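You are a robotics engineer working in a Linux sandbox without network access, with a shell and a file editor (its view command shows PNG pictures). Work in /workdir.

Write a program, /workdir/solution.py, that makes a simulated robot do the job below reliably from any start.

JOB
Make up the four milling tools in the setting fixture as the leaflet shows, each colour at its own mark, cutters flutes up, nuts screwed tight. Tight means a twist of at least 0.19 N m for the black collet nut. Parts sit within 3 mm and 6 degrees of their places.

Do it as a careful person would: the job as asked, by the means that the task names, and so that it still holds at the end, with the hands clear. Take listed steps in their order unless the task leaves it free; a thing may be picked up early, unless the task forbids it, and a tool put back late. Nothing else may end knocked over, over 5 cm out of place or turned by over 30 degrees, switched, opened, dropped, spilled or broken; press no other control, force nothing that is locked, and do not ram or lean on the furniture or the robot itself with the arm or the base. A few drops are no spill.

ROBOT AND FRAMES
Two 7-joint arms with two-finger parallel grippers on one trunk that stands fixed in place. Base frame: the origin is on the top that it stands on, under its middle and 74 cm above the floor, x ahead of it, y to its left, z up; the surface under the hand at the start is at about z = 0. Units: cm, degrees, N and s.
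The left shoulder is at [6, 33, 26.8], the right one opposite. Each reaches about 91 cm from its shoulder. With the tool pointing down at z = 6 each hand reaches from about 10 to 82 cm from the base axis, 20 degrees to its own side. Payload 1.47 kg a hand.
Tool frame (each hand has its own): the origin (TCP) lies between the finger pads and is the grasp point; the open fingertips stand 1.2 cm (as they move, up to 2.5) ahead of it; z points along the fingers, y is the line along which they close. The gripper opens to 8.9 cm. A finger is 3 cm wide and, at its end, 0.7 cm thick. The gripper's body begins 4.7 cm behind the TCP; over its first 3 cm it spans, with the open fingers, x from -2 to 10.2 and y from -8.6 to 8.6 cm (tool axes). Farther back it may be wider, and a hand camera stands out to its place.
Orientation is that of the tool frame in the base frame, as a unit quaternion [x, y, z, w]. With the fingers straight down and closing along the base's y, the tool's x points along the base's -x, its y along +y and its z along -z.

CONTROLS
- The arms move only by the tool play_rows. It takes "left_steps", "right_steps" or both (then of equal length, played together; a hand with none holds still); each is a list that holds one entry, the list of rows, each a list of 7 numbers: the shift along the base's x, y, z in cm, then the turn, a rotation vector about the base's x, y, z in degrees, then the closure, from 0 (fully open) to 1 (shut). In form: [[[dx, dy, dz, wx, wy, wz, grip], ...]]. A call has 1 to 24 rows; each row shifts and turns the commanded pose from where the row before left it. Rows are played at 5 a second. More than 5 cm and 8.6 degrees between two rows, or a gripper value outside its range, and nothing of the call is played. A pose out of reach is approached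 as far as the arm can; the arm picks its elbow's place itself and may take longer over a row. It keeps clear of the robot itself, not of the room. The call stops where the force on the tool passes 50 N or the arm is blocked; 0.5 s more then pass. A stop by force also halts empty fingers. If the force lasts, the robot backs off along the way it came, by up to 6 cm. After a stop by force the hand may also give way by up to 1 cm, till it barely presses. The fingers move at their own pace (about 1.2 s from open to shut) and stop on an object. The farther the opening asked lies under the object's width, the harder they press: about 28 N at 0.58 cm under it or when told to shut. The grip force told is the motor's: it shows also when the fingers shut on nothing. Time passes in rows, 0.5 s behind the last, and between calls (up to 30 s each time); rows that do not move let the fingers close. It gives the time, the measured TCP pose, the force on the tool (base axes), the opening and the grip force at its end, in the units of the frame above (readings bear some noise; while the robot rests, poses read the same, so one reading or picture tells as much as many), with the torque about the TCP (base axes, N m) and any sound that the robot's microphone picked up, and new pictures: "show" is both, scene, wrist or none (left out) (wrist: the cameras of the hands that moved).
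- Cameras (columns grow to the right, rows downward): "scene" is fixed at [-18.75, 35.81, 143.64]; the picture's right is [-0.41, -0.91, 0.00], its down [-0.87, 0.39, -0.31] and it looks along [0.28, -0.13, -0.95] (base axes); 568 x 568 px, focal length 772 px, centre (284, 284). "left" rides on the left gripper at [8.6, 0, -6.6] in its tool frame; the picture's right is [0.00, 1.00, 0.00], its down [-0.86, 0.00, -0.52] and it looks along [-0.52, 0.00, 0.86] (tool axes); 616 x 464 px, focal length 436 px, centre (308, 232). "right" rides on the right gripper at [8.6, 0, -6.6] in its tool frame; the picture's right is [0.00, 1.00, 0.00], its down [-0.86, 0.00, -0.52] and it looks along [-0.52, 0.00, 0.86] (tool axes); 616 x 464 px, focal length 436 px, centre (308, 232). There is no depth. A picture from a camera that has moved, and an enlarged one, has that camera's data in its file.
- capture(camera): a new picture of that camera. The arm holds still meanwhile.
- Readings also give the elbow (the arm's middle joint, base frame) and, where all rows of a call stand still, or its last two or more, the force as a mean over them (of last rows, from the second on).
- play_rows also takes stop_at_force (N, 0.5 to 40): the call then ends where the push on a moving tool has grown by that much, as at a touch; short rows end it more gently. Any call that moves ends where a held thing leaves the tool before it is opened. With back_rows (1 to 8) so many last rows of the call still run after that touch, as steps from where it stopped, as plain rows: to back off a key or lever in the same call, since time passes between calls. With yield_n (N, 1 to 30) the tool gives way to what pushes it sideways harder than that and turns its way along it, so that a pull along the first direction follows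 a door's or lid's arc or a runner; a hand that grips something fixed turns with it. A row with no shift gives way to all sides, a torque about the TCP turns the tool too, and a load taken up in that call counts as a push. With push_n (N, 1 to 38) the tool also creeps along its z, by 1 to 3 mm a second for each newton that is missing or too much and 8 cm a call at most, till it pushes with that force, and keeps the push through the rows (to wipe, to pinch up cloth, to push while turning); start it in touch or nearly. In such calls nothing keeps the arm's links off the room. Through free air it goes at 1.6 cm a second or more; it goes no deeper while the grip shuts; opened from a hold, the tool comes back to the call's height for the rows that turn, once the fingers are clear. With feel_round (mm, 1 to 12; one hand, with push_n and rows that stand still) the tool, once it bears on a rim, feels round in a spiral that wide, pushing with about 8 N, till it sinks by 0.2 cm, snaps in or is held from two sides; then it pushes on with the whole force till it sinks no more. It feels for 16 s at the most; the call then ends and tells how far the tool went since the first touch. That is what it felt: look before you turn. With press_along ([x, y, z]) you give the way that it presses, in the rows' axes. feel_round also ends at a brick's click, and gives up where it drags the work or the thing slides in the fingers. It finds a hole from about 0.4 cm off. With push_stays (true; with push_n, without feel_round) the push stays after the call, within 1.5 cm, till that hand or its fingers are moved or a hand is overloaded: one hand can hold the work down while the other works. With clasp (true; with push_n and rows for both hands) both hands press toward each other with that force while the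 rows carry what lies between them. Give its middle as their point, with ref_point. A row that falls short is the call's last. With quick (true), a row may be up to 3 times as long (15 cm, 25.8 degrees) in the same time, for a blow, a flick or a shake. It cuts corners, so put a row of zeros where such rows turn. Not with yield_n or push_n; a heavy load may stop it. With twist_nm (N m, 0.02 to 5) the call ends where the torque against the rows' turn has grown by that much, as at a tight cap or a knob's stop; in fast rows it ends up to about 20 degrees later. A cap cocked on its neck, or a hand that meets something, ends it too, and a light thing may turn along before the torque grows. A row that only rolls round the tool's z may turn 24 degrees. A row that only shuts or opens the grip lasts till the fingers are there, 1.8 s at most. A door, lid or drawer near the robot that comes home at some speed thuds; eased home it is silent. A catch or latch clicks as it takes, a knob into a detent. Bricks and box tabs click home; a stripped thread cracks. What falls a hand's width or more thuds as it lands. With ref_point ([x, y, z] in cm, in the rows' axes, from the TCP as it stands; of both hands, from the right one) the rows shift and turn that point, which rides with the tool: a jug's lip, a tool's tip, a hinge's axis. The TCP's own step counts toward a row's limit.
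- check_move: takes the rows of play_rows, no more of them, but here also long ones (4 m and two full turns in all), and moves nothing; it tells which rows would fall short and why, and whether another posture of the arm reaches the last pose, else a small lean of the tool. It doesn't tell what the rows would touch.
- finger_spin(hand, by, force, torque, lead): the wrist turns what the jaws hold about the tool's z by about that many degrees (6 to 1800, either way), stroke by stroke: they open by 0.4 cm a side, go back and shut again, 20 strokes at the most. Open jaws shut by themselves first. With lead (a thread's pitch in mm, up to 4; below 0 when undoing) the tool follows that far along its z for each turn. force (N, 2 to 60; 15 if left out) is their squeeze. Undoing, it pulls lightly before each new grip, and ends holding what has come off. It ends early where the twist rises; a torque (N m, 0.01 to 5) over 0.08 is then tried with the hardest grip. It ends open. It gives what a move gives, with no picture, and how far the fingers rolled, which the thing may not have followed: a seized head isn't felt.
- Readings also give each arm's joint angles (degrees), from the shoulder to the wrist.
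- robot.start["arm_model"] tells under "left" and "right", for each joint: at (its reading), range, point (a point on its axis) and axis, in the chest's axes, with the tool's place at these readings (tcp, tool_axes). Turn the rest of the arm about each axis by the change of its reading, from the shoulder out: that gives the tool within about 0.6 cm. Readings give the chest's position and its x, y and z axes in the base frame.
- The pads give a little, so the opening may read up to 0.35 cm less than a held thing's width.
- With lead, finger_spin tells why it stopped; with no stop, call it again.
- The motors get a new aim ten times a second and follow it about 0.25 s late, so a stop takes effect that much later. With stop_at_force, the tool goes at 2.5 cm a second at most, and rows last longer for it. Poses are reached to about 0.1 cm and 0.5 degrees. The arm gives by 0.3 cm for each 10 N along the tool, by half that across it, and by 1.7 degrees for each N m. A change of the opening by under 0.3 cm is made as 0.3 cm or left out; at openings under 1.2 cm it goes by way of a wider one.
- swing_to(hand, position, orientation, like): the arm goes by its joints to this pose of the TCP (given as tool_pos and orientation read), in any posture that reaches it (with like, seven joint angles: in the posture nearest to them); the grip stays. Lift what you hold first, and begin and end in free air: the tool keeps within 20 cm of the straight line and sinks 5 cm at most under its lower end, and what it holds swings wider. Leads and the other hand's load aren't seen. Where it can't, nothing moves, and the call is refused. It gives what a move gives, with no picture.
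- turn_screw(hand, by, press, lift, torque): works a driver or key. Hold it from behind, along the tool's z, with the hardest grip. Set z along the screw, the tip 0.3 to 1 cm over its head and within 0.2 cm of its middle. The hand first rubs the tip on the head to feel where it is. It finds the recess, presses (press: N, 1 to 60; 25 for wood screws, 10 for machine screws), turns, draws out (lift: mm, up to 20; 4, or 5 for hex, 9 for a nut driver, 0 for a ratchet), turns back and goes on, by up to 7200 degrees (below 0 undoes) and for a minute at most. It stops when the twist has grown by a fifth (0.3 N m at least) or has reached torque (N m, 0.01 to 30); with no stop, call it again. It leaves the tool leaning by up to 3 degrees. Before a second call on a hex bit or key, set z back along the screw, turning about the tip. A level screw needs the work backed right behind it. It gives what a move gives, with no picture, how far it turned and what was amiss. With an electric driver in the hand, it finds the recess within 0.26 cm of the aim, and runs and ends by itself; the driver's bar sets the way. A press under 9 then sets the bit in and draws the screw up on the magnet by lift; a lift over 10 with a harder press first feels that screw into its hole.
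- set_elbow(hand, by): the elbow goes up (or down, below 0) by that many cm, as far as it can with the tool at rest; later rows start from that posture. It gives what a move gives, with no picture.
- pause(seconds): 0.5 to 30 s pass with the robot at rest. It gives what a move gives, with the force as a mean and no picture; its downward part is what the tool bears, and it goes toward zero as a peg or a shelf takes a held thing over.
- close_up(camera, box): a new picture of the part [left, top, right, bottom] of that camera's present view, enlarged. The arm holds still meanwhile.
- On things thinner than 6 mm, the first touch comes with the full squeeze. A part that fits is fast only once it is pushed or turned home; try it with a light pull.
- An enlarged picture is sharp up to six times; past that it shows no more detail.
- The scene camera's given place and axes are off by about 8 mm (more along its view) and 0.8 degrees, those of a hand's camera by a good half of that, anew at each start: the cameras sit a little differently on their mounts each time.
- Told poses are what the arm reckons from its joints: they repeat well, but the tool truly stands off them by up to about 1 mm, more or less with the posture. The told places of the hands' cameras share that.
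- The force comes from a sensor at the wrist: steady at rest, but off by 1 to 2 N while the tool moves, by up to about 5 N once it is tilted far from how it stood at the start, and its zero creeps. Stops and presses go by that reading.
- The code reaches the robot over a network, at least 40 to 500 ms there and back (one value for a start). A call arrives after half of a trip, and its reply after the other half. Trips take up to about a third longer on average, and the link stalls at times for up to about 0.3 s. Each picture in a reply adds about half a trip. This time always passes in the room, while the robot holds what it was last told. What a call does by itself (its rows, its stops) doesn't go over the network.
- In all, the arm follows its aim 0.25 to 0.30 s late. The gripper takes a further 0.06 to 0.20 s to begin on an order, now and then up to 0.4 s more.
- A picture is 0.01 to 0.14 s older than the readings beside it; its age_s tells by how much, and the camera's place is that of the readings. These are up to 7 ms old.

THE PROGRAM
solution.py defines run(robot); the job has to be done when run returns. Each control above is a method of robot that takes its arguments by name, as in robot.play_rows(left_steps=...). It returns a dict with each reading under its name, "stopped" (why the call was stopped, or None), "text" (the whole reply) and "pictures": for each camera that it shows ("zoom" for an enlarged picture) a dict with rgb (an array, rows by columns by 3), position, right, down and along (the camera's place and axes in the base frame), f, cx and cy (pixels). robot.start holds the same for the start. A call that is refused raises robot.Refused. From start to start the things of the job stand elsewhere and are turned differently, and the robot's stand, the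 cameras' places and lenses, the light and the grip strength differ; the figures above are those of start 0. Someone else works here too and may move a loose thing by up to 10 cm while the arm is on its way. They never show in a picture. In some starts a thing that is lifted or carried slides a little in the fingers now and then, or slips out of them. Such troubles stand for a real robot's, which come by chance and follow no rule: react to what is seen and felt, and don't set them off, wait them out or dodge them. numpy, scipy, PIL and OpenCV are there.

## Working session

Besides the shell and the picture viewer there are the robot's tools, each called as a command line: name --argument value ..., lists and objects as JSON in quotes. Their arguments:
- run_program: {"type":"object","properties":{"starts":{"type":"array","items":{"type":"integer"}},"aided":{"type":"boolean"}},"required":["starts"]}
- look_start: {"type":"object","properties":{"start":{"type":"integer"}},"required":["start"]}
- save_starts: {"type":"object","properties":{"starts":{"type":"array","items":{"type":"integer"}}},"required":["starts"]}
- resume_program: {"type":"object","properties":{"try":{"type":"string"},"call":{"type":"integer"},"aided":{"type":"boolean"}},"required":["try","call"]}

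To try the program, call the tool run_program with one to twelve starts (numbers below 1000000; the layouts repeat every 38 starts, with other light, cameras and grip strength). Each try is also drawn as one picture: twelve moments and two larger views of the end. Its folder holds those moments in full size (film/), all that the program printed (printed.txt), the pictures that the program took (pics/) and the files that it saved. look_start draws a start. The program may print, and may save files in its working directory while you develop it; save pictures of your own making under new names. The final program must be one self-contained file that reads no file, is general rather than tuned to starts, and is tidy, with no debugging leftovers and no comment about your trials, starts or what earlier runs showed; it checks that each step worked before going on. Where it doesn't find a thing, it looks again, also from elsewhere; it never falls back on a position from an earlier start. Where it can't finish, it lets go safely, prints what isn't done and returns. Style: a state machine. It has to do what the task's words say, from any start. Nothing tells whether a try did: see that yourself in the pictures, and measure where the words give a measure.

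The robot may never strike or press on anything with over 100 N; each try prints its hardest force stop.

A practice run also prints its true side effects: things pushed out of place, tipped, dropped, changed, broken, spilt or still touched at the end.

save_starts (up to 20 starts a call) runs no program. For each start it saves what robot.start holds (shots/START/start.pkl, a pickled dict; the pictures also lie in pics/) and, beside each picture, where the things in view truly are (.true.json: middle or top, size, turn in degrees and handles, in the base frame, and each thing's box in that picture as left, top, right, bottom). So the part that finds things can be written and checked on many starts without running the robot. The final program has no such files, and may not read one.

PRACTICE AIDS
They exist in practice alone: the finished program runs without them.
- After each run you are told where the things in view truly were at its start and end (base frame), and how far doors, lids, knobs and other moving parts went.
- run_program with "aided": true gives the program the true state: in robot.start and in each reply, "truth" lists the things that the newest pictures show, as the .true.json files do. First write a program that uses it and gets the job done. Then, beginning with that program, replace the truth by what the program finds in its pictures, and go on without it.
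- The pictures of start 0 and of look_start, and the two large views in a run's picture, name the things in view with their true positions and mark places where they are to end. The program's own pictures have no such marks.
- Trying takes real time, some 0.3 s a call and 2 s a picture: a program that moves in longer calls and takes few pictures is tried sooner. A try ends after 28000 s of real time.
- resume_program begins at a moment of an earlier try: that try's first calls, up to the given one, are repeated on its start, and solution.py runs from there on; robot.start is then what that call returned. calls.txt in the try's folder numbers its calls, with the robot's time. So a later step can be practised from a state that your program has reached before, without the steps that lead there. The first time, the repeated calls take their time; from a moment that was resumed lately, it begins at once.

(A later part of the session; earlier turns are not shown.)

run_program --starts '[352,375,345,358,362,367,372,377]' --aided true

```text
start 352: the program ran to its end; ended at 3956 s after 1751 calls; force stops 0; side effects: tool nut0 on the floor; tool holder yellow was dropped, not set down; tool collet green was dropped, not set down; tool collet red was dropped, not set down; tool nut0 was dropped, not set down; tool cutter blue was dropped, not set down; picture: runs/046_start352/film.png
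truly, at the start (base frame, cm): red tool holder middle [37.2, -41.8, 6.8], turned 130.0 degrees; red collet middle [33.4, 37.7, 2.3], turned 95.0 degrees; red milling cutter middle [22.7, 45.7, 4.8], turned 74.0 degrees; yellow tool holder middle [45.9, -39.5, 6.8], turned 65.0 degrees; yellow collet middle [32.6, 48.4, 2.3], turned 95.0 degrees; yellow milling cutter middle [19.7, 35.3, 4.8], turned 74.0 degrees; green tool holder middle [34.9, -33.1, 6.8], turned 175.0 degrees; green collet middle [33.8, 32.3, 2.3], turned 95.0 degrees; green milling cutter middle [21.2, 40.5, 4.8], turned 74.0 degrees; blue tool holder middle [43.6, -30.8, 6.8], turned 115.0 degrees; blue collet middle [33.0, 43.1, 2.3], turned 95.0 degrees; blue milling cutter middle [18.2, 30.1, 4.8], turned 74.0 degrees; black collet nut middle [50.1, 12.4, 1.3], turned -115.0 degrees; black collet nut middle [48.1, 21.6, 1.3], turned -72.0 degrees; black collet nut middle [43.3, 28.0, 1.3], turned -89.0 degrees; black collet nut middle [49.9, 43.6, 1.3], turned -91.0 degrees
truly, at the end (base frame, cm): red tool holder middle [36.0, -13.5, 6.8], turned -90.0 degrees; red collet middle [36.1, -13.5, 12.3], turned 40.0 degrees; red milling cutter middle [36.1, -13.5, 14.6], turned 62.0 degrees; yellow tool holder middle [36.0, -4.5, 6.8], turned 90.0 degrees; yellow milling cutter middle [36.0, -4.5, 14.6], turned -15.0 degrees; green tool holder middle [36.0, 4.5, 6.8], turned -89.0 degrees; green milling cutter middle [36.0, 4.5, 14.6], turned 168.0 degrees; blue tool holder middle [36.0, 13.5, 6.8], turned -90.0 degrees; blue collet middle [36.1, 13.5, 12.3], turned 40.0 degrees; blue milling cutter middle [36.1, 13.5, 14.6], turned 99.0 degrees; black collet nut middle [36.0, -13.5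, 13.5], turned -117.0 degrees; black collet nut middle [36.0, -4.5, 13.5], turned -134.0 degrees; black collet nut middle [36.0, 4.5, 13.5], turned -144.0 degrees
carry: CHAOS black nut
approach: the black nut is no longer where it was
search: the black nut is nowhere to be seen
search: the black nut is nowhere to be seen
Not done: blue nut not fitted, blue nut not tight
REAL 3555 CPU 608

start 375: the program ran to its end; ended at 2165 s after 987 calls; force stops 0; side effects: tool holder yellow was dropped, not set down; tool nut0 was dropped, not set down; tool collet blue was dropped, not set down; tool nut2 was dropped, not set down; picture: runs/046_start375/film.png
truly, at the start (base frame, cm): red tool holder middle [31.2, -40.5, 6.8], turned 78.0 degrees; red collet middle [35.0, 34.6, 2.3], turned 92.0 degrees; red milling cutter middle [24.8, 46.3, 4.8], turned 87.0 degrees; yellow tool holder middle [38.4, -45.9, 6.8], turned 13.0 degrees; yellow collet middle [34.6, 45.4, 2.3], turned 92.0 degrees; yellow milling cutter middle [24.2, 35.5, 4.8], turned 87.0 degrees; green tool holder middle [36.5, -33.3, 6.8], turned 123.0 degrees; green collet middle [35.2, 29.2, 2.3], turned 92.0 degrees; green milling cutter middle [24.5, 40.9, 4.8], turned 87.0 degrees; blue tool holder middle [43.8, -38.6, 6.8], turned 63.0 degrees; blue collet middle [34.8, 40.0, 2.3], turned 92.0 degrees; blue milling cutter middle [23.8, 30.1, 4.8], turned 87.0 degrees; black collet nut middle [52.9, 11.6, 1.3], turned -109.0 degrees; black collet nut middle [46.5, 27.7, 1.3], turned -54.0 degrees; black collet nut middle [41.5, 39.3, 1.3], turned -89.0 degrees; black collet nut middle [54.2, 44.0, 1.3], turned -116.0 degrees
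truly, at the end (base frame, cm): red tool holder middle [36.0, -13.5, 6.8], turned 90.0 degrees; red milling cutter middle [36.1, -13.4, 14.6], turned -86.0 degrees; yellow tool holder middle [36.0, -4.5, 6.8], turned 90.0 degrees; yellow collet middle [36.0, -4.6, 12.3], turned 179.0 degrees; green tool holder middle [36.0, 4.5, 6.8], turned -90.0 degrees; green collet middle [36.0, 4.4, 12.3], turned 61.0 degrees; green milling cutter middle [36.0, 4.4, 14.6], turned -160.0 degrees; blue tool holder middle [36.0, 13.5, 6.8], turned -90.0 degrees; blue collet middle [36.1, 13.5, 12.3], turned -1.0 degrees; blue milling cutter middle [36.1, 13.5, 14.6], turned 85.0 degrees; black collet nut middle [36.0, -13.5, 13.5], turned -138.0 degrees; black collet nut middle [36.0, 4.5, 13.5], turned -87.0 degrees; black collet nut middle [40.3, 29.5, 1.3], turned 75.0 degrees; black collet nut middle [36.0, 13.5, 13.5], turned -161.0 degrees; holder stand middle [36.9, -40.9, 3.9], turned 59.0 degrees
carry: CHAOS blue cutter
carry: CHAOS black nut
approach: the black nut is no longer where it was
carry: CHAOS black nut
Not done: yellow cutter not fitted, yellow nut not fitted, yellow nut not tight
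REAL 2124 CPU 255

start 345: the program ran to its end; ended at 2335 s after 990 calls; force stops 0; side effects: tool collet green was dropped, not set down; tool holder red was dropped, not set down; tool collet blue was dropped, not set down; tool cutter blue was dropped, not set down; picture: runs/046_start345/film.png
truly, at the start (base frame, cm): red tool holder middle [28.4, 38.0, 6.8], turned -47.0 degrees; red collet middle [33.3, -38.4, 2.3], turned -98.0 degrees; red milling cutter middle [46.8, -48.3, 4.8], turned -81.0 degrees; yellow tool holder middle [19.8, 35.3, 6.8], turned -112.0 degrees; yellow collet middle [31.7, -49.1, 2.3], turned -98.0 degrees; yellow milling cutter middle [45.1, -37.6, 4.8], turned -81.0 degrees; green tool holder middle [31.1, 29.4, 6.8], turned -2.0 degrees; green collet middle [34.1, -33.1, 2.3], turned -98.0 degrees; green milling cutter middle [45.9, -43.0, 4.8], turned -81.0 degrees; blue tool holder middle [22.5, 26.7, 6.8], turned -62.0 degrees; blue collet middle [32.5, -43.7, 2.3], turned -98.0 degrees; blue milling cutter middle [44.2, -32.3, 4.8], turned -81.0 degrees; black collet nut middle [17.6, -29.5, 1.3], turned 118.0 degrees; black collet nut middle [19.4, -38.0, 1.3], turned 93.0 degrees; black collet nut middle [18.5, -44.6, 1.3], turned 77.0 degrees; black collet nut middle [18.1, -51.4, 1.3], turned 65.0 degrees
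truly, at the end (base frame, cm): yellow collet middle [29.0, -0.5, 12.3], turned 0.0 degrees; yellow milling cutter middle [29.0, -0.5, 14.6], turned -4.0 degrees; green tool holder middle [29.0, -9.5, 6.8], turned -91.0 degrees; green collet middle [29.0, -9.5, 12.3], turned -14.0 degrees; blue tool holder middle [29.0, -18.5, 6.8], turned -90.0 degrees; blue collet middle [28.9, -18.5, 12.3], turned -50.0 degrees; blue milling cutter middle [28.9, -18.5, 14.6], turned -154.0 degrees; black collet nut middle [29.0, -0.5, 13.5], turned 145.0 degrees; black collet nut middle [29.0, -18.5, 13.5], turned 138.0 degrees; black collet nut middle [18.1, -51.4, 1.3], turned 65.0 degrees
search: the green cutter is nowhere to be seen
search: the green cutter is nowhere to be seen
carry: CHAOS blue cutter
carry: CHAOS black nut
Not done: green cutter not fitted, green nut not fitted, green nut not tight
REAL 2212 CPU 230

start 358: the program ran to its end; ended at 1686 s after 734 calls; force stops 0; side effects: none; picture: runs/046_start358/film.png
truly, at the start (base frame, cm): red tool holder middle [26.8, 23.5, 6.8], turned -49.0 degrees; red collet middle [33.9, -46.8, 2.3], turned -88.0 degrees; red milling cutter middle [46.6, -57.3, 4.8], turned -77.0 degrees; yellow tool holder middle [18.1, 21.1, 6.8], turned -114.0 degrees; yellow collet middle [34.3, -57.6, 2.3], turned -88.0 degrees; yellow milling cutter middle [44.2, -46.8, 4.8], turned -77.0 degrees; green tool holder middle [29.2, 14.8, 6.8], turned -4.0 degrees; green collet middle [33.7, -41.4, 2.3], turned -88.0 degrees; green milling cutter middle [45.4, -52.1, 4.8], turned -77.0 degrees; blue tool holder middle [20.6, 12.4, 6.8], turned -64.0 degrees; blue collet middle [34.1, -52.2, 2.3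], turned -88.0 degrees; blue milling cutter middle [43.0, -41.6, 4.8], turned -77.0 degrees; black collet nut middle [16.9, -27.2, 1.3], turned 58.0 degrees; black collet nut middle [25.7, -42.7, 1.3], turned 98.0 degrees; black collet nut middle [22.0, -59.8, 1.3], turned 85.0 degrees; leaflet middle [53.1, -10.9, 13.3], turned -88.0 degrees
truly, at the end (base frame, cm): red tool holder middle [29.0, -1.4, 6.8], turned -90.0 degrees; red collet middle [29.0, -1.4, 12.3], turned -143.0 degrees; red milling cutter middle [29.0, -1.4, 14.6], turned -82.0 degrees; yellow tool holder middle [29.0, -10.5, 6.8], turned -90.0 degrees; yellow collet middle [29.0, -10.5, 12.3], turned 0.0 degrees; yellow milling cutter middle [29.0, -10.5, 14.6], turned -9.0 degrees; green tool holder middle [29.0, -19.5, 6.8], turned -90.0 degrees; green collet middle [29.0, -19.5, 12.3], turned -46.0 degrees; green milling cutter middle [29.0, -19.5, 14.6], turned 123.0 degrees; blue tool holder middle [29.0, -28.5, 6.8], turned -90.0 degrees; blue collet middle [29.1, -28.5, 12.3], turned -43.0 degrees; blue milling cutter middle [29.1, -28.5, 14.6], turned 59.0 degrees; black collet nut middle [29.0, -28.5, 13.5], turned -15.0 degrees; black collet nut middle [29.0, -10.5, 13.5], turned -140.0 degrees; black collet nut middle [29.0, -1.4, 13.5], turned 174.0 degrees; black collet nut middle [29.0, -19.5, 13.5], turned -179.0 degrees
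carry: CHAOS green cutter
carry: CHAOS blue cutter
carry: CHAOS black nut
carry: CHAOS black nut
All four tools are made up.
REAL 1779 CPU 274

start 362: the program ran to its end; ended at 2526 s after 1060 calls; force stops 0; side effects: tool holder yellow was dropped, not set down; tool cutter blue was dropped, not set down; tool nut3 was dropped, not set down; tool holder red was dropped, not set down; tool nut2 was dropped, not set down; picture: runs/046_start362/film.png
truly, at the start (base frame, cm): red tool holder middle [40.8, 27.4, 6.8], turned -55.0 degrees; red collet middle [33.9, -46.7, 2.3], turned -91.0 degrees; red milling cutter middle [55.6, -57.5, 4.8], turned -61.0 degrees; yellow tool holder middle [31.9, 25.9, 6.8], turned -120.0 degrees; yellow collet middle [33.8, -57.5, 2.3], turned -91.0 degrees; yellow milling cutter middle [50.3, -48.1, 4.8], turned -61.0 degrees; green tool holder middle [42.3, 18.5, 6.8], turned -10.0 degrees; green collet middle [34.0, -41.3, 2.3], turned -91.0 degrees; green milling cutter middle [52.9, -52.8, 4.8], turned -61.0 degrees; blue tool holder middle [33.4, 17.0, 6.8], turned -70.0 degrees; blue collet middle [33.8, -52.1, 2.3], turned -91.0 degrees; blue milling cutter middle [47.7, -43.4, 4.8], turned -61.0 degrees; black collet nut middle [18.4, -31.9, 1.3], turned 94.0 degrees; black collet nut middle [22.2, -49.5, 1.3], turned 119.0 degrees; holder stand middle [37.1, 22.2, 3.9], turned -80.0 degrees; leaflet middle [54.5, -13.8, 13.3], turned -98.0 degrees
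truly, at the end (base frame, cm): red tool holder middle [29.0, -1.5, 6.8], turned 91.0 degrees; red collet middle [29.0, -1.4, 12.3], turned 3.0 degrees; red milling cutter middle [26.2, -4.6, 8.1], turned 89.0 degrees; yellow tool holder middle [29.0, -10.5, 6.8], turned 91.0 degrees; yellow collet middle [29.0, -10.5, 12.3], turned 12.0 degrees; yellow milling cutter middle [29.0, -10.5, 14.6], turned 16.0 degrees; green tool holder middle [29.0, -19.4, 6.8], turned -90.0 degrees; green collet middle [29.0, -19.4, 12.3], turned -52.0 degrees; green milling cutter middle [29.0, -19.4, 14.6], turned 11.0 degrees; blue tool holder middle [29.1, -28.5, 6.8], turned -90.0 degrees; blue milling cutter middle [29.1, -28.5, 14.6], turned 172.0 degrees; black collet nut middle [29.1, -28.5, 13.5], turned 108.0 degrees; black collet nut middle [29.0, -19.4, 13.5], turned -120.0 degrees; black collet nut middle [29.0, -10.5, 13.5], turned 163.0 degrees; black collet nut middle [22.8, -44.7, 1.3], turned 3.0 degrees; collet block middle [33.9, -49.4, 0.9], turned -91.0 degrees
carry: CHAOS blue cutter
carry: CHAOS black nut
grasp: the fingers did not close on the black nut
carry: CHAOS black nut
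Not done: red cutter not fitted, red nut not fitted, red nut not tight
REAL 2398 CPU 358

start 367: the program ran to its end; ended at 2337 s after 973 calls; force stops 0; side effects: tool collet yellow was dropped, not set down; tool nut0 was dropped, not set down; tool nut3 was dropped, not set down; tool holder green was dropped, not set down; picture: runs/046_start367/film.png
truly, at the start (base frame, cm): red tool holder middle [38.7, 56.9, 6.8], turned -83.0 degrees; red collet middle [26.2, -17.5, 2.3], turned -88.0 degrees; red milling cutter middle [40.2, -18.4, 4.8], turned -70.0 degrees; yellow tool holder middle [30.1, 59.7, 6.8], turned -148.0 degrees; yellow collet middle [26.6, -28.3, 2.3], turned -88.0 degrees; yellow milling cutter middle [36.5, -8.3, 4.8], turned -70.0 degrees; green tool holder middle [35.9, 48.3, 6.8], turned -38.0 degrees; green collet middle [26.1, -12.1, 2.3], turned -88.0 degrees; green milling cutter middle [38.4, -13.4, 4.8], turned -70.0 degrees; blue tool holder middle [27.3, 51.1, 6.8], turned -98.0 degrees; blue collet middle [26.4, -22.9, 2.3], turned -88.0 degrees; blue milling cutter middle [34.6, -3.2, 4.8], turned -70.0 degrees; black collet nut middle [10.7, -5.3, 1.3], turned 106.0 degrees; black collet nut middle [8.8, -14.2, 1.3], turned 94.0 degrees; black collet nut middle [17.5, -19.1, 1.3], turned 117.0 degrees; black collet nut middle [10.0, -21.9, 1.3], turned 102.0 degrees
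truly, at the end (base frame, cm): red tool holder middle [24.0, 33.5, 6.8], turned -89.0 degrees; red collet middle [24.0, 33.5, 12.3], turned 15.0 degrees; red milling cutter middle [24.0, 33.6, 14.6], turned 55.0 degrees; yellow tool holder middle [24.0, 24.5, 6.8], turned 90.0 degrees; yellow milling cutter middle [24.0, 24.5, 14.6], turned 4.0 degrees; green tool holder middle [19.1, 10.6, 2.0], turned 87.0 degrees; green collet middle [25.9, -12.1, 2.3], turned -88.0 degrees; green milling cutter middle [38.3, -13.4, 4.8], turned -70.0 degrees; blue tool holder middle [24.0, 6.5, 6.8], turned 89.0 degrees; blue collet middle [24.0, 6.5, 12.3], turned -76.0 degrees; blue milling cutter middle [24.0, 6.4, 14.6], turned -53.0 degrees; black collet nut middle [24.0, 33.5, 13.5], turned 137.0 degrees; black collet nut middle [24.0, 24.5, 13.5], turned 88.0 degrees; black collet nut middle [24.0, 6.5, 13.5], turned -10.0 degrees; holder stand middle [33.0, 54.0, 3.9], turned -108.0 degrees
carry: CHAOS yellow cutter
carry: CHAOS blue cutter
carry: CHAOS black nut
carry: CHAOS black nut
Not done: green holder not fitted, green collet not fitted, green cutter not fitted, green nut not fitted, green nut not tight
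REAL 2328 CPU 515

start 372: the program ran to its end; ended at 1945 s after 808 calls; force stops 7, the hardest at 56 N; side effects: none; picture: runs/046_start372/film.png
truly, at the start (base frame, cm): red tool holder middle [38.6, 26.9, 6.8], turned -65.0 degrees; red collet middle [30.6, -47.6, 2.3], turned -83.0 degrees; red milling cutter middle [43.4, -60.9, 4.8], turned -105.0 degrees; yellow tool holder middle [29.6, 27.0, 6.8], turned -130.0 degrees; yellow collet middle [32.0, -58.3, 2.3], turned -83.0 degrees; yellow milling cutter middle [46.2, -50.5, 4.8], turned -105.0 degrees; green tool holder middle [38.5, 17.9, 6.8], turned -20.0 degrees; green collet middle [30.0, -42.2, 2.3], turned -83.0 degrees; green milling cutter middle [44.8, -55.7, 4.8], turned -105.0 degrees; blue tool holder middle [29.5, 18.0, 6.8], turned -80.0 degrees; blue collet middle [31.3, -52.9, 2.3], turned -83.0 degrees; blue milling cutter middle [47.7, -45.3, 4.8], turned -105.0 degrees; black collet nut middle [18.3, -41.6, 1.3], turned 86.0 degrees; black collet nut middle [11.1, -43.0, 1.3], turned 110.0 degrees; black collet nut middle [14.3, -50.1, 1.3], turned 104.0 degrees; black collet nut middle [21.7, -54.9, 1.3], turned 65.0 degrees
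truly, at the end (base frame, cm): red tool holder middle [29.0, -1.5, 6.8], turned -90.0 degrees; red collet middle [29.0, -1.4, 12.3], turned 0.0 degrees; red milling cutter middle [33.3, -30.4, 0.3], turned -179.0 degrees; yellow tool holder middle [29.0, -10.5, 6.8], turned -90.0 degrees; yellow collet middle [29.0, -10.4, 12.3], turned -136.0 degrees; yellow milling cutter middle [28.9, -10.4, 14.6], turned -117.0 degrees; green tool holder middle [29.0, -19.5, 6.8], turned -89.0 degrees; green collet middle [29.0, -19.4, 12.3], turned -18.0 degrees; green milling cutter middle [28.9, -19.4, 14.6], turned -65.0 degrees; blue tool holder middle [29.0, -28.5, 6.8], turned -91.0 degrees; blue collet middle [29.0, -28.5, 12.3], turned 29.0 degrees; blue milling cutter middle [29.1, -28.5, 14.6], turned -73.0 degrees; black collet nut middle [23.2, -51.3, 2.0], turned -110.0 degrees; black collet nut middle [29.0, -10.5, 13.5], turned -143.0 degrees; black collet nut middle [29.0, -19.5, 13.5], turned -160.0 degrees; black collet nut middle [29.0, -28.5, 13.5], turned 131.0 degrees
carry: CHAOS green cutter
carry: CHAOS blue cutter
carry: CHAOS black nut
carry: CHAOS black nut
Not done: red cutter not fitted, red nut not fitted, red nut not tight
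REAL 2032 CPU 383

start 377: the program ran to its end; ended at 2638 s after 1142 calls; force stops 0; side effects: tool holder red was dropped, not set down; tool nut1 was dropped, not set down; tool collet green was dropped, not set down; tool cutter blue was dropped, not set down; picture: runs/046_start377/film.png
truly, at the start (base frame, cm): red tool holder middle [39.5, 56.9, 6.8], turned -77.0 degrees; red collet middle [28.2, -10.4, 2.3], turned -92.0 degrees; red milling cutter middle [41.6, -24.7, 4.8], turned -90.0 degrees; yellow tool holder middle [30.7, 58.7, 6.8], turned -142.0 degrees; yellow collet middle [27.9, -21.1, 2.3], turned -92.0 degrees; yellow milling cutter middle [41.6, -13.9, 4.8], turned -90.0 degrees; green tool holder middle [37.7, 48.1, 6.8], turned -32.0 degrees; green collet middle [28.4, -5.0, 2.3], turned -92.0 degrees; green milling cutter middle [41.6, -19.3, 4.8], turned -90.0 degrees; blue tool holder middle [28.9, 49.9, 6.8], turned -92.0 degrees; blue collet middle [28.0, -15.7, 2.3], turned -92.0 degrees; blue milling cutter middle [41.6, -8.5, 4.8], turned -90.0 degrees; black collet nut middle [10.0, -6.5, 1.3], turned 90.0 degrees; black collet nut middle [21.1, -10.0, 1.3], turned 89.0 degrees; black collet nut middle [8.2, -21.1, 1.3], turned 74.0 degrees; black collet nut middle [19.8, -26.1, 1.3], turned 111.0 degrees
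truly, at the end (base frame, cm): red tool holder middle [24.0, 33.5, 6.8], turned -90.0 degrees; red milling cutter middle [41.5, -24.6, 4.8], turned -90.0 degrees; yellow tool holder middle [24.0, 24.5, 6.8], turned 90.0 degrees; yellow collet middle [23.9, 24.5, 12.3], turned -41.0 degrees; green milling cutter middle [23.9, 15.5, 14.6], turned -138.0 degrees; blue tool holder middle [24.0, 6.5, 6.8], turned 89.0 degrees; blue milling cutter middle [23.9, 6.5, 14.6], turned -64.0 degrees; black collet nut middle [7.9, 9.0, 2.1], turned 128.0 degrees; black collet nut middle [24.0, 6.5, 13.5], turned 14.0 degrees; black collet nut middle [19.8, -26.1, 1.3], turned 111.0 degrees; holder stand middle [34.2, 53.4, 3.9], turned -102.0 degrees
carry: CHAOS blue cutter
approach: the black nut is no longer where it was
release: the black nut is not seen in its place
carry: CHAOS black nut
Not done: red collet not fitted, red cutter not fitted, yellow cutter not fitted, red nut not fitted, yellow nut not fitted, red nut not tight, yellow nut not tREAL 2405 CPU 341
```

```bash
cd /workdir; cp tmp/final_v4.py solution.py; python3 tmp/sm.py '046_*' 260 | grep '==\|!\|swings'
```

```text
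== 046_start345
#42 rhol X (36,21,2 t79) L11 h7.9 w5.3 p16b-25>-60 i pr1.7 #93 !release: is not seen in its place (29,8,8 t0) L0 h9.5 w3.6 p-0>-0 pr-0.0
#151 bhol X (43,12,7 t168) L13 h7.9 w5.0 p40>lay R4 h7.9 w5.0 p45>-30 i pr1.3 #228 !release: is not seen in its place (29,-18,8 t0) R0 h9.5 w3.6 p0>0 pr0.0
#591 gcut X (29,7,0 t90) #711 !search: is nowhere to be seen #829 !search: is nowhere to be seen
#990; swings; 8; Not done: green cutter not fitted, green nut not fitted, green nut not tight
== 046_start352
#106 ghol X (45,4,3 t94) L7 h7.9 w5.2 p5b-14>-70 i pr2.0 #175 !release: is not seen in its place (36,4,8 t0) R0 h9.5 w3.6 p0>-0 pr0.0
#305 gcol X (36,34,3 t82) L5 h3.3 w2.5 p-33>50 i pr3.6 i pr3.7 i pr3.7 i pr3.6 i pr3.6 i pr4.8 #408 !insert: does not go in (36,5,17 t1) L6 h3.3 w2.5 p23>-60 i pr1.1
#459 rcut X (27,33,0 t90) R10 h6.0 w0.6 p10>-80 #491 !grasp: has left the fingers (27,33,0 t90) R10 h6.0 w0.6 p10>-80 i pr-0.5 i pr-0.4 i pr-0.5 i pr-0.5 i pr-0.5 i #556 !insert: has left the fingers (36,-14,15 t5)
#591 gcut X (29,27,1 t88) L15 h6.0 w1.0 p0>90 #618 !grasp: the force on the tool changed by as (28,23,0 t90) R15 h6.0 w1.0 p0>90 #642 !carry: the arm was blocked (upper arm on s (36,4,21 t0) L16 h6.0 w1.0 p-0>90 #663 !grasp: the force on the tool changed by as (28,23,0 
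#1172 gnut #1177 !approach: is no longer where it was L0 h1.3 w4.2 p0>0 pr-0.1
#1217 bnut #1448 !search: is nowhere to be seen #1747 !search: is nowhere to be seen
#1751; swings; 22; #167 leant on something, up to 6 N; #294 leant on something, up to 22 N; #296 leant on something, up to 22 N; #298 leant on something, up to 20 N; #299 leant on something, up to 21 N; #300 leant on something, up to 29 N; #301 leant on something, up to 46 N; #302 leant on something, up to 56 N
== 046_start358
#308 rcut X (34,-21,0 t90) L30 h7.6 w0.6 p20>lay #348 !grasp: the fingers did not close on  (34,-21,0 t90) L29 h7.6 w0.6 p15>lay #377 !grasp: the fingers did not close on  (34,-22,0 t90) L34 h7.6 w0.6 p25>lay L8 h6.0 w0.6 p30>-60 i pr-0.0
#734; swings; 5
== 046_start362
#49 rhol X (36,29,10 t75) L4 h7.9 w5.0 p-65>10 i pr1.2 #96 !release: is not seen in its place (29,-2,8 t0) R0 h9.5 w3.6 p-0>-0 pr-0.0
#122 yhol X (34,11,2 t87) L21 h10.6 w3.6 p-10b25>lay L4 h7.9 w5.0 p-35>40 #197 !carry: has left the fingers (19,-5,2 t75) R10 h7.9 w5.4 p-25b-25>50 i pr0.9
#379 rcut X (26,-5,8 t90) #523 !search: is nowhere to be seen (26,-5,8 t90) #650 !search: is nowhere to be seen (26,-5,8 t90)
#926 gnut #932 !grasp: the fingers did not close on  R4 h1.3 w4.2 p-30>-30 pr-0.0
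#1060; swings; 15; Not done: red cutter not fitted, red nut not fitted, red nut not tight
== 046_start367
#53 yhol X (44,40,3 t69) L8 h7.9 w5.2 p55b14>-20 i pr1.1 #102 !release: is not seen in its place (24,25,8 t0) L1 h9.5 w3.6 p-10>-10 pr0.0
#126 ghol X (27,14,2 t82) #189 !approach: no hand can take to its place (19,11,2 t76) #217 !approach: no hand can take to its place (19,11,2 t76) #229 !approach: no hand can take to its place (19,11,2 t76)
#371 rcut X (42,-12,0 t90) L14 h4.0 w8.0 p-10>lay #429 !grasp: has left the fingers (43,-15,0 t90) L15 h4.0 w8.0 p-5>lay #460 !carry: has left the fingers (3,46,0 t90) L15 h4.0 w8.0 p-30>lay #489 !carry: has left the fingers (3,55,0 t90) L11 h6.0 w0.6 p30>-60 i pr0.0
#973; swings; 16; Not done: green holder not fitted, green collet not fitted, green cutter not fitted, green nut not fitted, gre
== 046_start372
#46 rhol X (28,-1,10 t41) L2 h7.9 w5.0 p1>-40 i pr1.6 #88 !release: is not seen in its place (29,-2,8 t0) L0 h9.5 w3.6 p-0>-0 pr0.0
#130 ghol X (28,-23,10 t90) R6 h7.9 w5.0 p30>-60 i pr1.9 #188 !release: is not seen in its place (29,-19,8 t0) R0 h9.5 w3.6 p-1>0 pr0.0
#405 rcut X (35,-28,0 t90) R26 h4.0 w8.0 p-10>lay #443 !grasp: the fingers did not close on  (34,-31,0 t90) #446 !recover: did not get there (34,-31,0 t90) R24 h4.0 w8.0 p-20>lay #469 !grasp: the force on the tool passed its li (34,-32,0 t90) #472 !recover: the force on
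#808; swings; 6; #442 passed its limit at 50; #468 passed its limit at 54; #471 passed its limit at 56; #475 passed its limit at 50; #494 passed its limit at 50; #498 passed its limit at 50; #500 passed its limit at 50; Not done: red cutter not fitted, red nut not fitted, red nut not tight
== 046_start375
#63 yhol X (40,-27,2 t75) R19 h10.6 w5.8 p0>lay #101 !carry: the force on the tool changed by as (53,-22,6 t26) #106 !recover: the force on the tool changed by  (38,-27,6 t26) R17 h10.6 w4.5 p-0>lay #127 !carry: the force on the tool changed by as (54,-22,6 t38) #132 !
#210 bhol X (53,23,2 t89) L5 h7.9 w5.0 p20>-70 i pr2.2 #272 !release: is not seen in its place (36,14,8 t0) R0 h9.5 w3.6 p0>-0 pr-0.1
#515 ycut X (34,6,1 t94) #665 !search: is nowhere to be seen #792 !search: is nowhere to be seen
#919 gnut #922 !approach: is no longer where it was L0 h1.3 w4.2 p-0>0 pr-0.1
#987; swings; 14; #391 leant on something, up to 7 N; Not done: yellow cutter not fitted, yellow nut not fitted, yellow nut not tight
== 046_start377
#86 bhol X (22,-16,2 t90) L8 h7.9 w5.0 p20b14>-70 #131 !grasp: the force on the tool changed by as (22,-16,2 t90) R9 h7.9 w5.0 p-20b-14>70 #152 !grasp: the force on the tool changed by as (22,-16,2 t90) L10 h7.9 w5.0 p10b14>-80 #171 !grasp: the force on the tool change
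#238 rcol X (26,18,1 t82) #354 !search: is nowhere to be seen #461 !search: is nowhere to be seen (26,18,1 t82)
#590 ycut X (30,17,0 t90) L23 h0.4 w4.1 p0>lay #634 !grasp: the fingers did not close on  (29,18,0 t90) L25 h0.4 w4.1 p-0>lay #659 !grasp: the fingers did not close on  (28,18,0 t90) R39 h0.4 w2.7 p40>lay #695 !grasp: the fingers did not close on  (28,18,0 t90) #830 !se
#997 gnut #1001 !approach: is no longer where it was R0 h1.3 w4.2 p0>0 pr0.1 #1050 !release: is not seen in its place
#1142; swings; 20; Not done: red collet not fitted, red cutter not fitted, yellow cutter not fitted, red nut not fitted, yellow n
```

```bash
cd /workdir; grep "leant" runs/046_start352/log.txt runs/046_start375/log.txt | sed 's/.*log.txt://; s/ F [^ ]* Tz [^ ]* w [^ ]* [^ ]*//; s/leant on something, up to//' | cut -c1-135; awk '/#288 /,/#304 /' runs/046_start352/log.txt | grep -v "^  #" | cut -c1-150;  awk '/#628 /,/#643 /' runs/046_start352/log.txt | grep " plan" | cut -c1-150; grep " plan red collet" runs/046_start352/log.txt | cut -c1-150
```

```text
  #167 17 r 390.6 33.34,-13.04,34.28 yp -98.3,-19.9 j -63,-72,40,128,62,118,76 the right upper arm  6 N
  #294 18 l 666.3 37.82,-4.21,18.35 yp 8.6,-80.4 j 18,59,17,62,38,122,47 the left upper arm  22 N
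  #296 15 r 670.1 40.13,-21.56,35.79 yp -76.4,-19.9 j -54,-34,42,117,39,100,60 the left upper arm  22 N
  #298 6 r 672.1 48.32,-17.3,35.85 yp -46.7,-20.3 j -53,7,68,92,11,94,62 the left upper arm  20 N
  #299 16 r 676.8 24.96,-65.87,37.95 yp -30.1,-0.1 j -71,-18,9,110,3,88,-32 the left upper arm  21 N
  #300 3 l 680.4 38.01,-4.33,18.22 yp 8.6,-81.5 j 19,60,18,60,38,123,48 the left upper arm  29 N
  #301 12 l 683.4 37.94,-4.33,15.74 yp 8.7,-81.3 j 19,63,17,60,37,122,47 the left upper arm  46 N
  #302 5 l 685.0 38.03,-4.31,14.82 yp 8.5,-81.3 j 19,64,17,60,37,122,46 the left upper arm  56 N stopped in row 5 (left hand): the forc
  #303 2 l 686.0 37.97,-4.33,14.8 yp 8.5,-81.3 j 19,64,17,60,37,121,46 the left upper arm  47 N
  #304 1 l 687.1 37.98,-4.31,14.79 yp 8.7,-81.1 j 19,64,17,60,37,121,46 the left upper arm  46 N
  #305 5 l 688.8 37.89,-4.32,19.45 yp 8.7,-81.3 j 18,59,18,61,39,124,49 the left upper arm  43 N
  #350 12 l 776.7 34.78,4.52,18.11 yp -13.2,49.0 j -2,-41,59,168,-15,-2,64 the left wrist  59 N stopped in row 8 (left hand): the arm w
  #351 2 l 777.7 34.76,4.56,18.08 yp -13.1,49.0 j -2,-41,59,168,-15,-2,64 the left wrist  5 N
  #352 3 l 778.9 34.63,4.9,18.59 yp -13.6,48.4 j 1,-41,55,168,-15,-0,62 the left wrist  5 N
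  #360 12 l 799.1 34.78,4.6,18.1 yp -13.5,48.8 j -2,-40,58,168,-15,-3,63 the left wrist  56 N stopped in row 8 (left hand): the arm was
  #361 2 l 800.1 34.85,4.57,18.13 yp -13.3,48.9 j -2,-40,58,168,-15,-3,64 the left wrist  20 N
  #362 3 l 801.3 34.52,4.93,18.47 yp -13.4,47.7 j 2,-40,54,168,-15,0,62 the left wrist  18 N
  #370 12 l 821.3 34.91,4.37,18.18 yp -13.6,48.9 j -2,-40,58,168,-14,-3,63 the left wrist  55 N stopped in row 8 (left hand): the arm w
  #371 2 l 822.3 34.91,4.36,18.18 yp -13.7,49.0 j -2,-40,59,168,-14,-3,63 the left wrist  6 N
  #372 3 l 823.5 34.69,4.97,18.5 yp -13.3,48.2 j 1,-40,55,168,-14,-0,62 the left wrist  5 N
  #380 12 l 843.7 34.6,4.53,18.09 yp -13.6,49.0 j -2,-41,59,168,-14,-3,63 the left wrist  52 N stopped in row 8 (left hand): the arm wa
  #381 2 l 844.7 34.6,4.53,18.1 yp -13.6,49.1 j -2,-41,59,168,-14,-3,63 the left wrist  9 N
  #382 3 l 845.9 34.43,4.99,18.56 yp -13.6,48.4 j 2,-41,55,169,-14,-0,62 the left wrist  7 N
  #384 19 r 850.5 42.42,-11.92,35.76 yp -68.4,-20.2 j -87,-61,55,104,67,126,48 the right upper arm  23 N
  #386 6 r 853.3 49.72,-6.41,35.67 yp -38.9,-19.9 j -107,-53,77,73,69,127,35 the right upper arm  20 N
  #393 12 l 868.7 34.72,4.24,18 yp -13.5,49.0 j -3,-41,60,168,-14,-2,64 the left wrist  56 N stopped in row 8 (left hand): the arm was 
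  #394 2 l 869.7 34.72,4.23,18.04 yp -13.5,49.1 j -3,-41,60,168,-14,-3,64 the left wrist  13 N
  #395 3 l 870.9 34.58,4.82,18.45 yp -13.5,48.1 j 1,-40,56,168,-14,-0,62 the left wrist  6 N
  #406 12 l 895.5 34.5,4.23,19.4 yp -14.3,49.4 j 2,-41,55,168,-14,-1,61 the left wrist  58 N stopped in row 9 (left hand): the arm was 
  #485 10 r 1062.1 27.26,30.51,2.99 yp 86.3,10.1 j -72,-62,126,82,62,56,-47 the right wrist  6 N
  #486 1 r 1063.1 27.25,30.58,2.9 yp 86.8,10.2 j -73,-62,126,82,62,56,-47 the right forearm  8 N
  #487 7 r 1065.1 27.55,30.82,3 yp 86.7,10.6 j -73,-63,126,81,62,56,-47 the right forearm  27 N
  #488 1 r 1065.9 27.55,30.84,3.01 yp 86.7,10.6 j -73,-63,126,81,62,56,-47 the right forearm  27 N
  #489 1 r 1067.3 27.4,30.8,2.99 yp 86.7,10.3 j -73,-63,126,81,62,56,-47 the right forearm  27 N
  #641 10 r 1435.7 38.06,4.06,22.95 yp 170.9,90.0 j 10,64,34,60,37,125,-122 the right upper arm  58 N stopped in row 9 (right hand): th
  #642 2 r 1436.8 38.08,4.06,23.04 yp 170.9,90.0 j 10,64,34,60,37,125,-122 the right upper arm  28 N
  #644 24 r 1442.6 30.84,20.05,24.03 yp 7.5,10.5 j -59,-37,110,92,28,68,41 the right upper arm  15 N
  #681 23 l 1541.3 28.12,22.56,23.28 yp -18.7,22.1 j -10,-84,29,169,37,73,-24 the left upper arm  19 N stopped in row 15 (left hand): t
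  #699 10 r 1595.5 37.92,4.11,22.12 yp 171.6,90.0 j 14,63,25,58,42,128,-125 the right upper arm  48 N
  #701 17 l 1599.7 31.02,21.33,38.5 yp 106.3,-20.0 j -48,-59,26,130,43,108,84 the right upper arm  45 N
  #703 24 l 1606.2 23.22,13.03,38.55 yp -88.4,-20.3 j 10,-33,33,115,2,107,-51 the right upper arm  42 N
  #704 15 l 1609.8 18.92,8.52,38.55 yp 166.2,-19.9 j 52,-50,14,134,-4,82,-132 the right upper arm  40 N
  #705 24 l 1615.5 26,51.37,38.07 yp -1.8,-2.9 j -23,-38,-11,123,-8,96,-34 the right upper arm  39 N
  #706 4 l 1617.0 24.94,65.95,37.92 yp 29.9,-0.2 j -32,-20,-22,110,-7,88,-23 the right upper arm  36 N
  #707 3 r 1620.9 37.86,4.23,21.81 yp 171.5,89.4 j 14,63,25,59,41,127,-125 the right upper arm  36 N
  #708 12 r 1624.0 37.85,4.26,19.43 yp 170.9,89.0 j 14,65,25,59,40,126,-128 the right upper arm  32 N
  #709 8 r 1626.5 37.89,4.23,16.68 yp 171.7,88.9 j 15,69,25,56,37,125,-130 the right upper arm  58 N stopped in row 8 (right hand): the
  #710 2 r 1627.5 37.82,4.17,16.62 yp 171.2,89.0 j 15,68,25,58,38,125,-130 the right upper arm  49 N
  #711 1 r 1628.7 37.81,4.2,16.55 yp 171.4,89.4 j 15,68,25,57,38,125,-129 the right upper arm  33 N
  #712 6 r 1630.6 37.87,4.16,23.98 yp 171.3,89.5 j 13,61,27,60,42,127,-123 the right upper arm  23 N
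  #391 15 l 933.7 33.49,12.99,35.76 yp 98.8,-19.9 j -82,-82,35,124,68,137,69 the left upper arm  7 N
 locate yellow collet 0.64 [-0.04 -0.04  0.  ]
 STATE GRASP collet yellow
 locate yellow collet 0.62 [0.04 0.04 0.  ]
 STATE CARRY collet yellow
 firm 0.7
 STATE INSPECT collet yellow
 held yellow collet [0.7  0.25 0.19] [0.77 0.33 0.21] [-0.07  0.02  0.07] 1.4 [35.97 -4.48 16.63] 1.5
 STATE INSERT collet yellow
 proud 0.77 True
 STATE RELEASE collet yellow
 plan green cutter [23.94 23.69  0.5 ] 90 0.0 right cost 15.2 hold 6.0 w 1.0 [-14.   0.   0.] [171.  90.   0.] None  
 plan red collet [33.55 37.69  0.58] 0 1.8 left cost 0.0 hold 2.7 w 2.5 [-35.  -0.   0.] [-102.   -0.    0.] None  
 plan red collet [33.77 32.6   4.05] 0 1.8 left cost 0.0 hold 2.7 w 2.5 [-46.   0.   0.] [-102.   -0.    0.] None  
```

```bash
cd /workdir; awk '/#432 /,/#476 /' runs/046_start372/log.txt | awk '/plan |truth|^[a-z]/{print;next} /STATE/{g=/GRASP|RECOVER/;next} g&&/#/' | sed 's/ Tz [^ ]*//; s/ j [^ ]*//; s/stopped in row . (right hand)://' | cut -c1-140; python3 tmp/sm.py '046_start375' 700 | sed -n 2p; python3 tmp/sm.py '046_start377' 500 | grep bhol
```

```text
 plan red cutter [ 34.12 -31.89   0.29] 90 0.0 right cost 26.1 hold 4.0 w 8.0 [-12. -10.   0.] [120. -10.   0.] [13. -4.  0.]  ASLANT
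  #438 19 r 1076.7 35.55,-28.13,2.08 yp -11.2,-9.5 F 1.7,0.1,0.1 w 8.87 0.0
  #439 1 r 1077.7 35.66,-28.19,1.82 yp -11.8,-10.0 F 0.8,0,0.1 w 8.87 0.0
  #440 9 r 1079.5 35.7,-28.14,1.47 yp -11.6,-10.1 F 0.3,-0.3,0.9 w 8.87 0.3  the force on the tool changed by as much as was asked; the comm
  #441 1 r 1080.3 35.69,-28.12,1.83 yp -11.7,-10.1 F 0.8,0.1,-0.2 w 8.87 0.0
  #442 1 r 1081.6 36.15,-27.97,2.49 yp -11.6,-9.7 F 1.9,1,1.6 w 5.76 5.7  the force on the tool passed its limit at 50 N (the readings are f
  #443 5 r 1083.2 36.51,-27.72,2.82 yp -11.4,-9.4 F 3.2,7.1,15.1 w 0.0 20.3
grasp: the fingers did not close on the red cutter
  #444 capture scene 
 truth red milling cutter [34.3, -31.0, 0.3] -15.0 90
  #445 1 r 1085.7 36.51,-27.72,2.79 yp -11.5,-9.4 F 0.7,0.2,-0.1 w 8.87 0.0
  #446 8 r 1087.9 36.43,-28.75,9.2 yp -11.4,-10.3 F 0.6,0,-0.1 w 8.87 0.1
recover: the right hand did not get there
  #447 capture scene 
 truth red milling cutter [34.2, -31.3, 0.3] -14.0 90
 plan red cutter [ 33.32 -35.23   0.29] 90 0.0 right cost 24.5 hold 4.0 w 8.0 [-13. -20.   0.] [ 90. -20.   0.] [ 10. -15.   0.]  
  #463 10 r 1154.8 34.58,-31.44,2.27 yp -12.9,-19.9 F 0.6,-0.1,-0.3 w 8.87 0.0
  #464 1 r 1155.8 34.67,-31.52,2.09 yp -13.5,-20.0 F 0.5,-0.3,-0.1 w 8.87 0.1
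  #465 10 r 1157.6 34.65,-31.47,1.65 yp -13.5,-20.0 F 0.1,-0.1,0.3 w 8.87 0.5  the force on the tool changed by as much as was asked; the co
  #466 1 r 1158.4 34.64,-31.48,1.99 yp -13.5,-19.9 F 0.7,-0.2,-0.2 w 8.87 0.0
  #467 1 r 1164.0 34.96,-32.69,2.87 yp -12.5,-19.5 F -3.8,-32.8,21 w 2.53 28.1
  #468 5 r 1165.5 34.85,-33.2,2.9 yp -12.0,-19.4 F -1.9,-14.1,1.3 w 1.44 27.3  the force on the tool passed its limit at 54 N (the readings 
  #469 2 r 1166.5 34.86,-33.2,2.89 yp -12.2,-19.5 F -1.5,-13.2,0.8 w 1.44 28.1
grasp:  the force on the tool passed its limit at 54 N (the readings are from after the stop); the commanded pose is now the measured one
  #470 capture scene 
 truth red milling cutter [34.0, -32.0, 0.3] -10.0 90
  #471 5 r 1167.6 34.78,-33.2,3.32 yp -12.2,-18.2 F 1.2,-0.1,-1 w 1.44 27.9  the force on the tool passed its limit at 56 N (the readings ar
  #472 2 r 1168.6 34.78,-33.2,3.32 yp -12.3,-18.2 F 1.2,-0.7,-0.9 w 1.44 27.7
recover:  the force on the tool passed its limit at 56 N (the readings are from after the stop); the commanded pose is now the measured one
  #473 capture scene 
 truth red milling cutter [34.0, -32.0, 0.3] -10.0 90
#63 yhol X (40,-27,2 t75) R19 h10.6 w5.8 p0>lay #101 !carry: the force on the tool changed by as (53,-22,6 t26) #106 !recover: the force on the tool changed by  (38,-27,6 t26) R17 h10.6 w4.5 p-0>lay #127 !carry: the force on the tool changed by as (54,-22,6 t38) #132 !recover: the force on the tool changed by  (37,-28,4 t47) L11 h7.9 w5.0 p15>-60 i pr2.1 #163 !release: is not seen in its place (36,-4,8 t0) L0 h9.5 w3.6 p0>0 pr0.0
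#86 bhol X (22,-16,2 t90) L8 h7.9 w5.0 p20b14>-70 #131 !grasp: the force on the tool changed by as (22,-16,2 t90) R9 h7.9 w5.0 p-20b-14>70 #152 !grasp: the force on the tool changed by as (22,-16,2 t90) L10 h7.9 w5.0 p10b14>-80 #171 !grasp: the force on the tool changed by as (22,-16,2 t90) R10 h7.9 w5.0 p-20b-14>70 i pr1.5 #207 !release: is not seen in its place (24,7,8 t0) L0 h9.5 w3.6 p-0>0 pr-0.0
```

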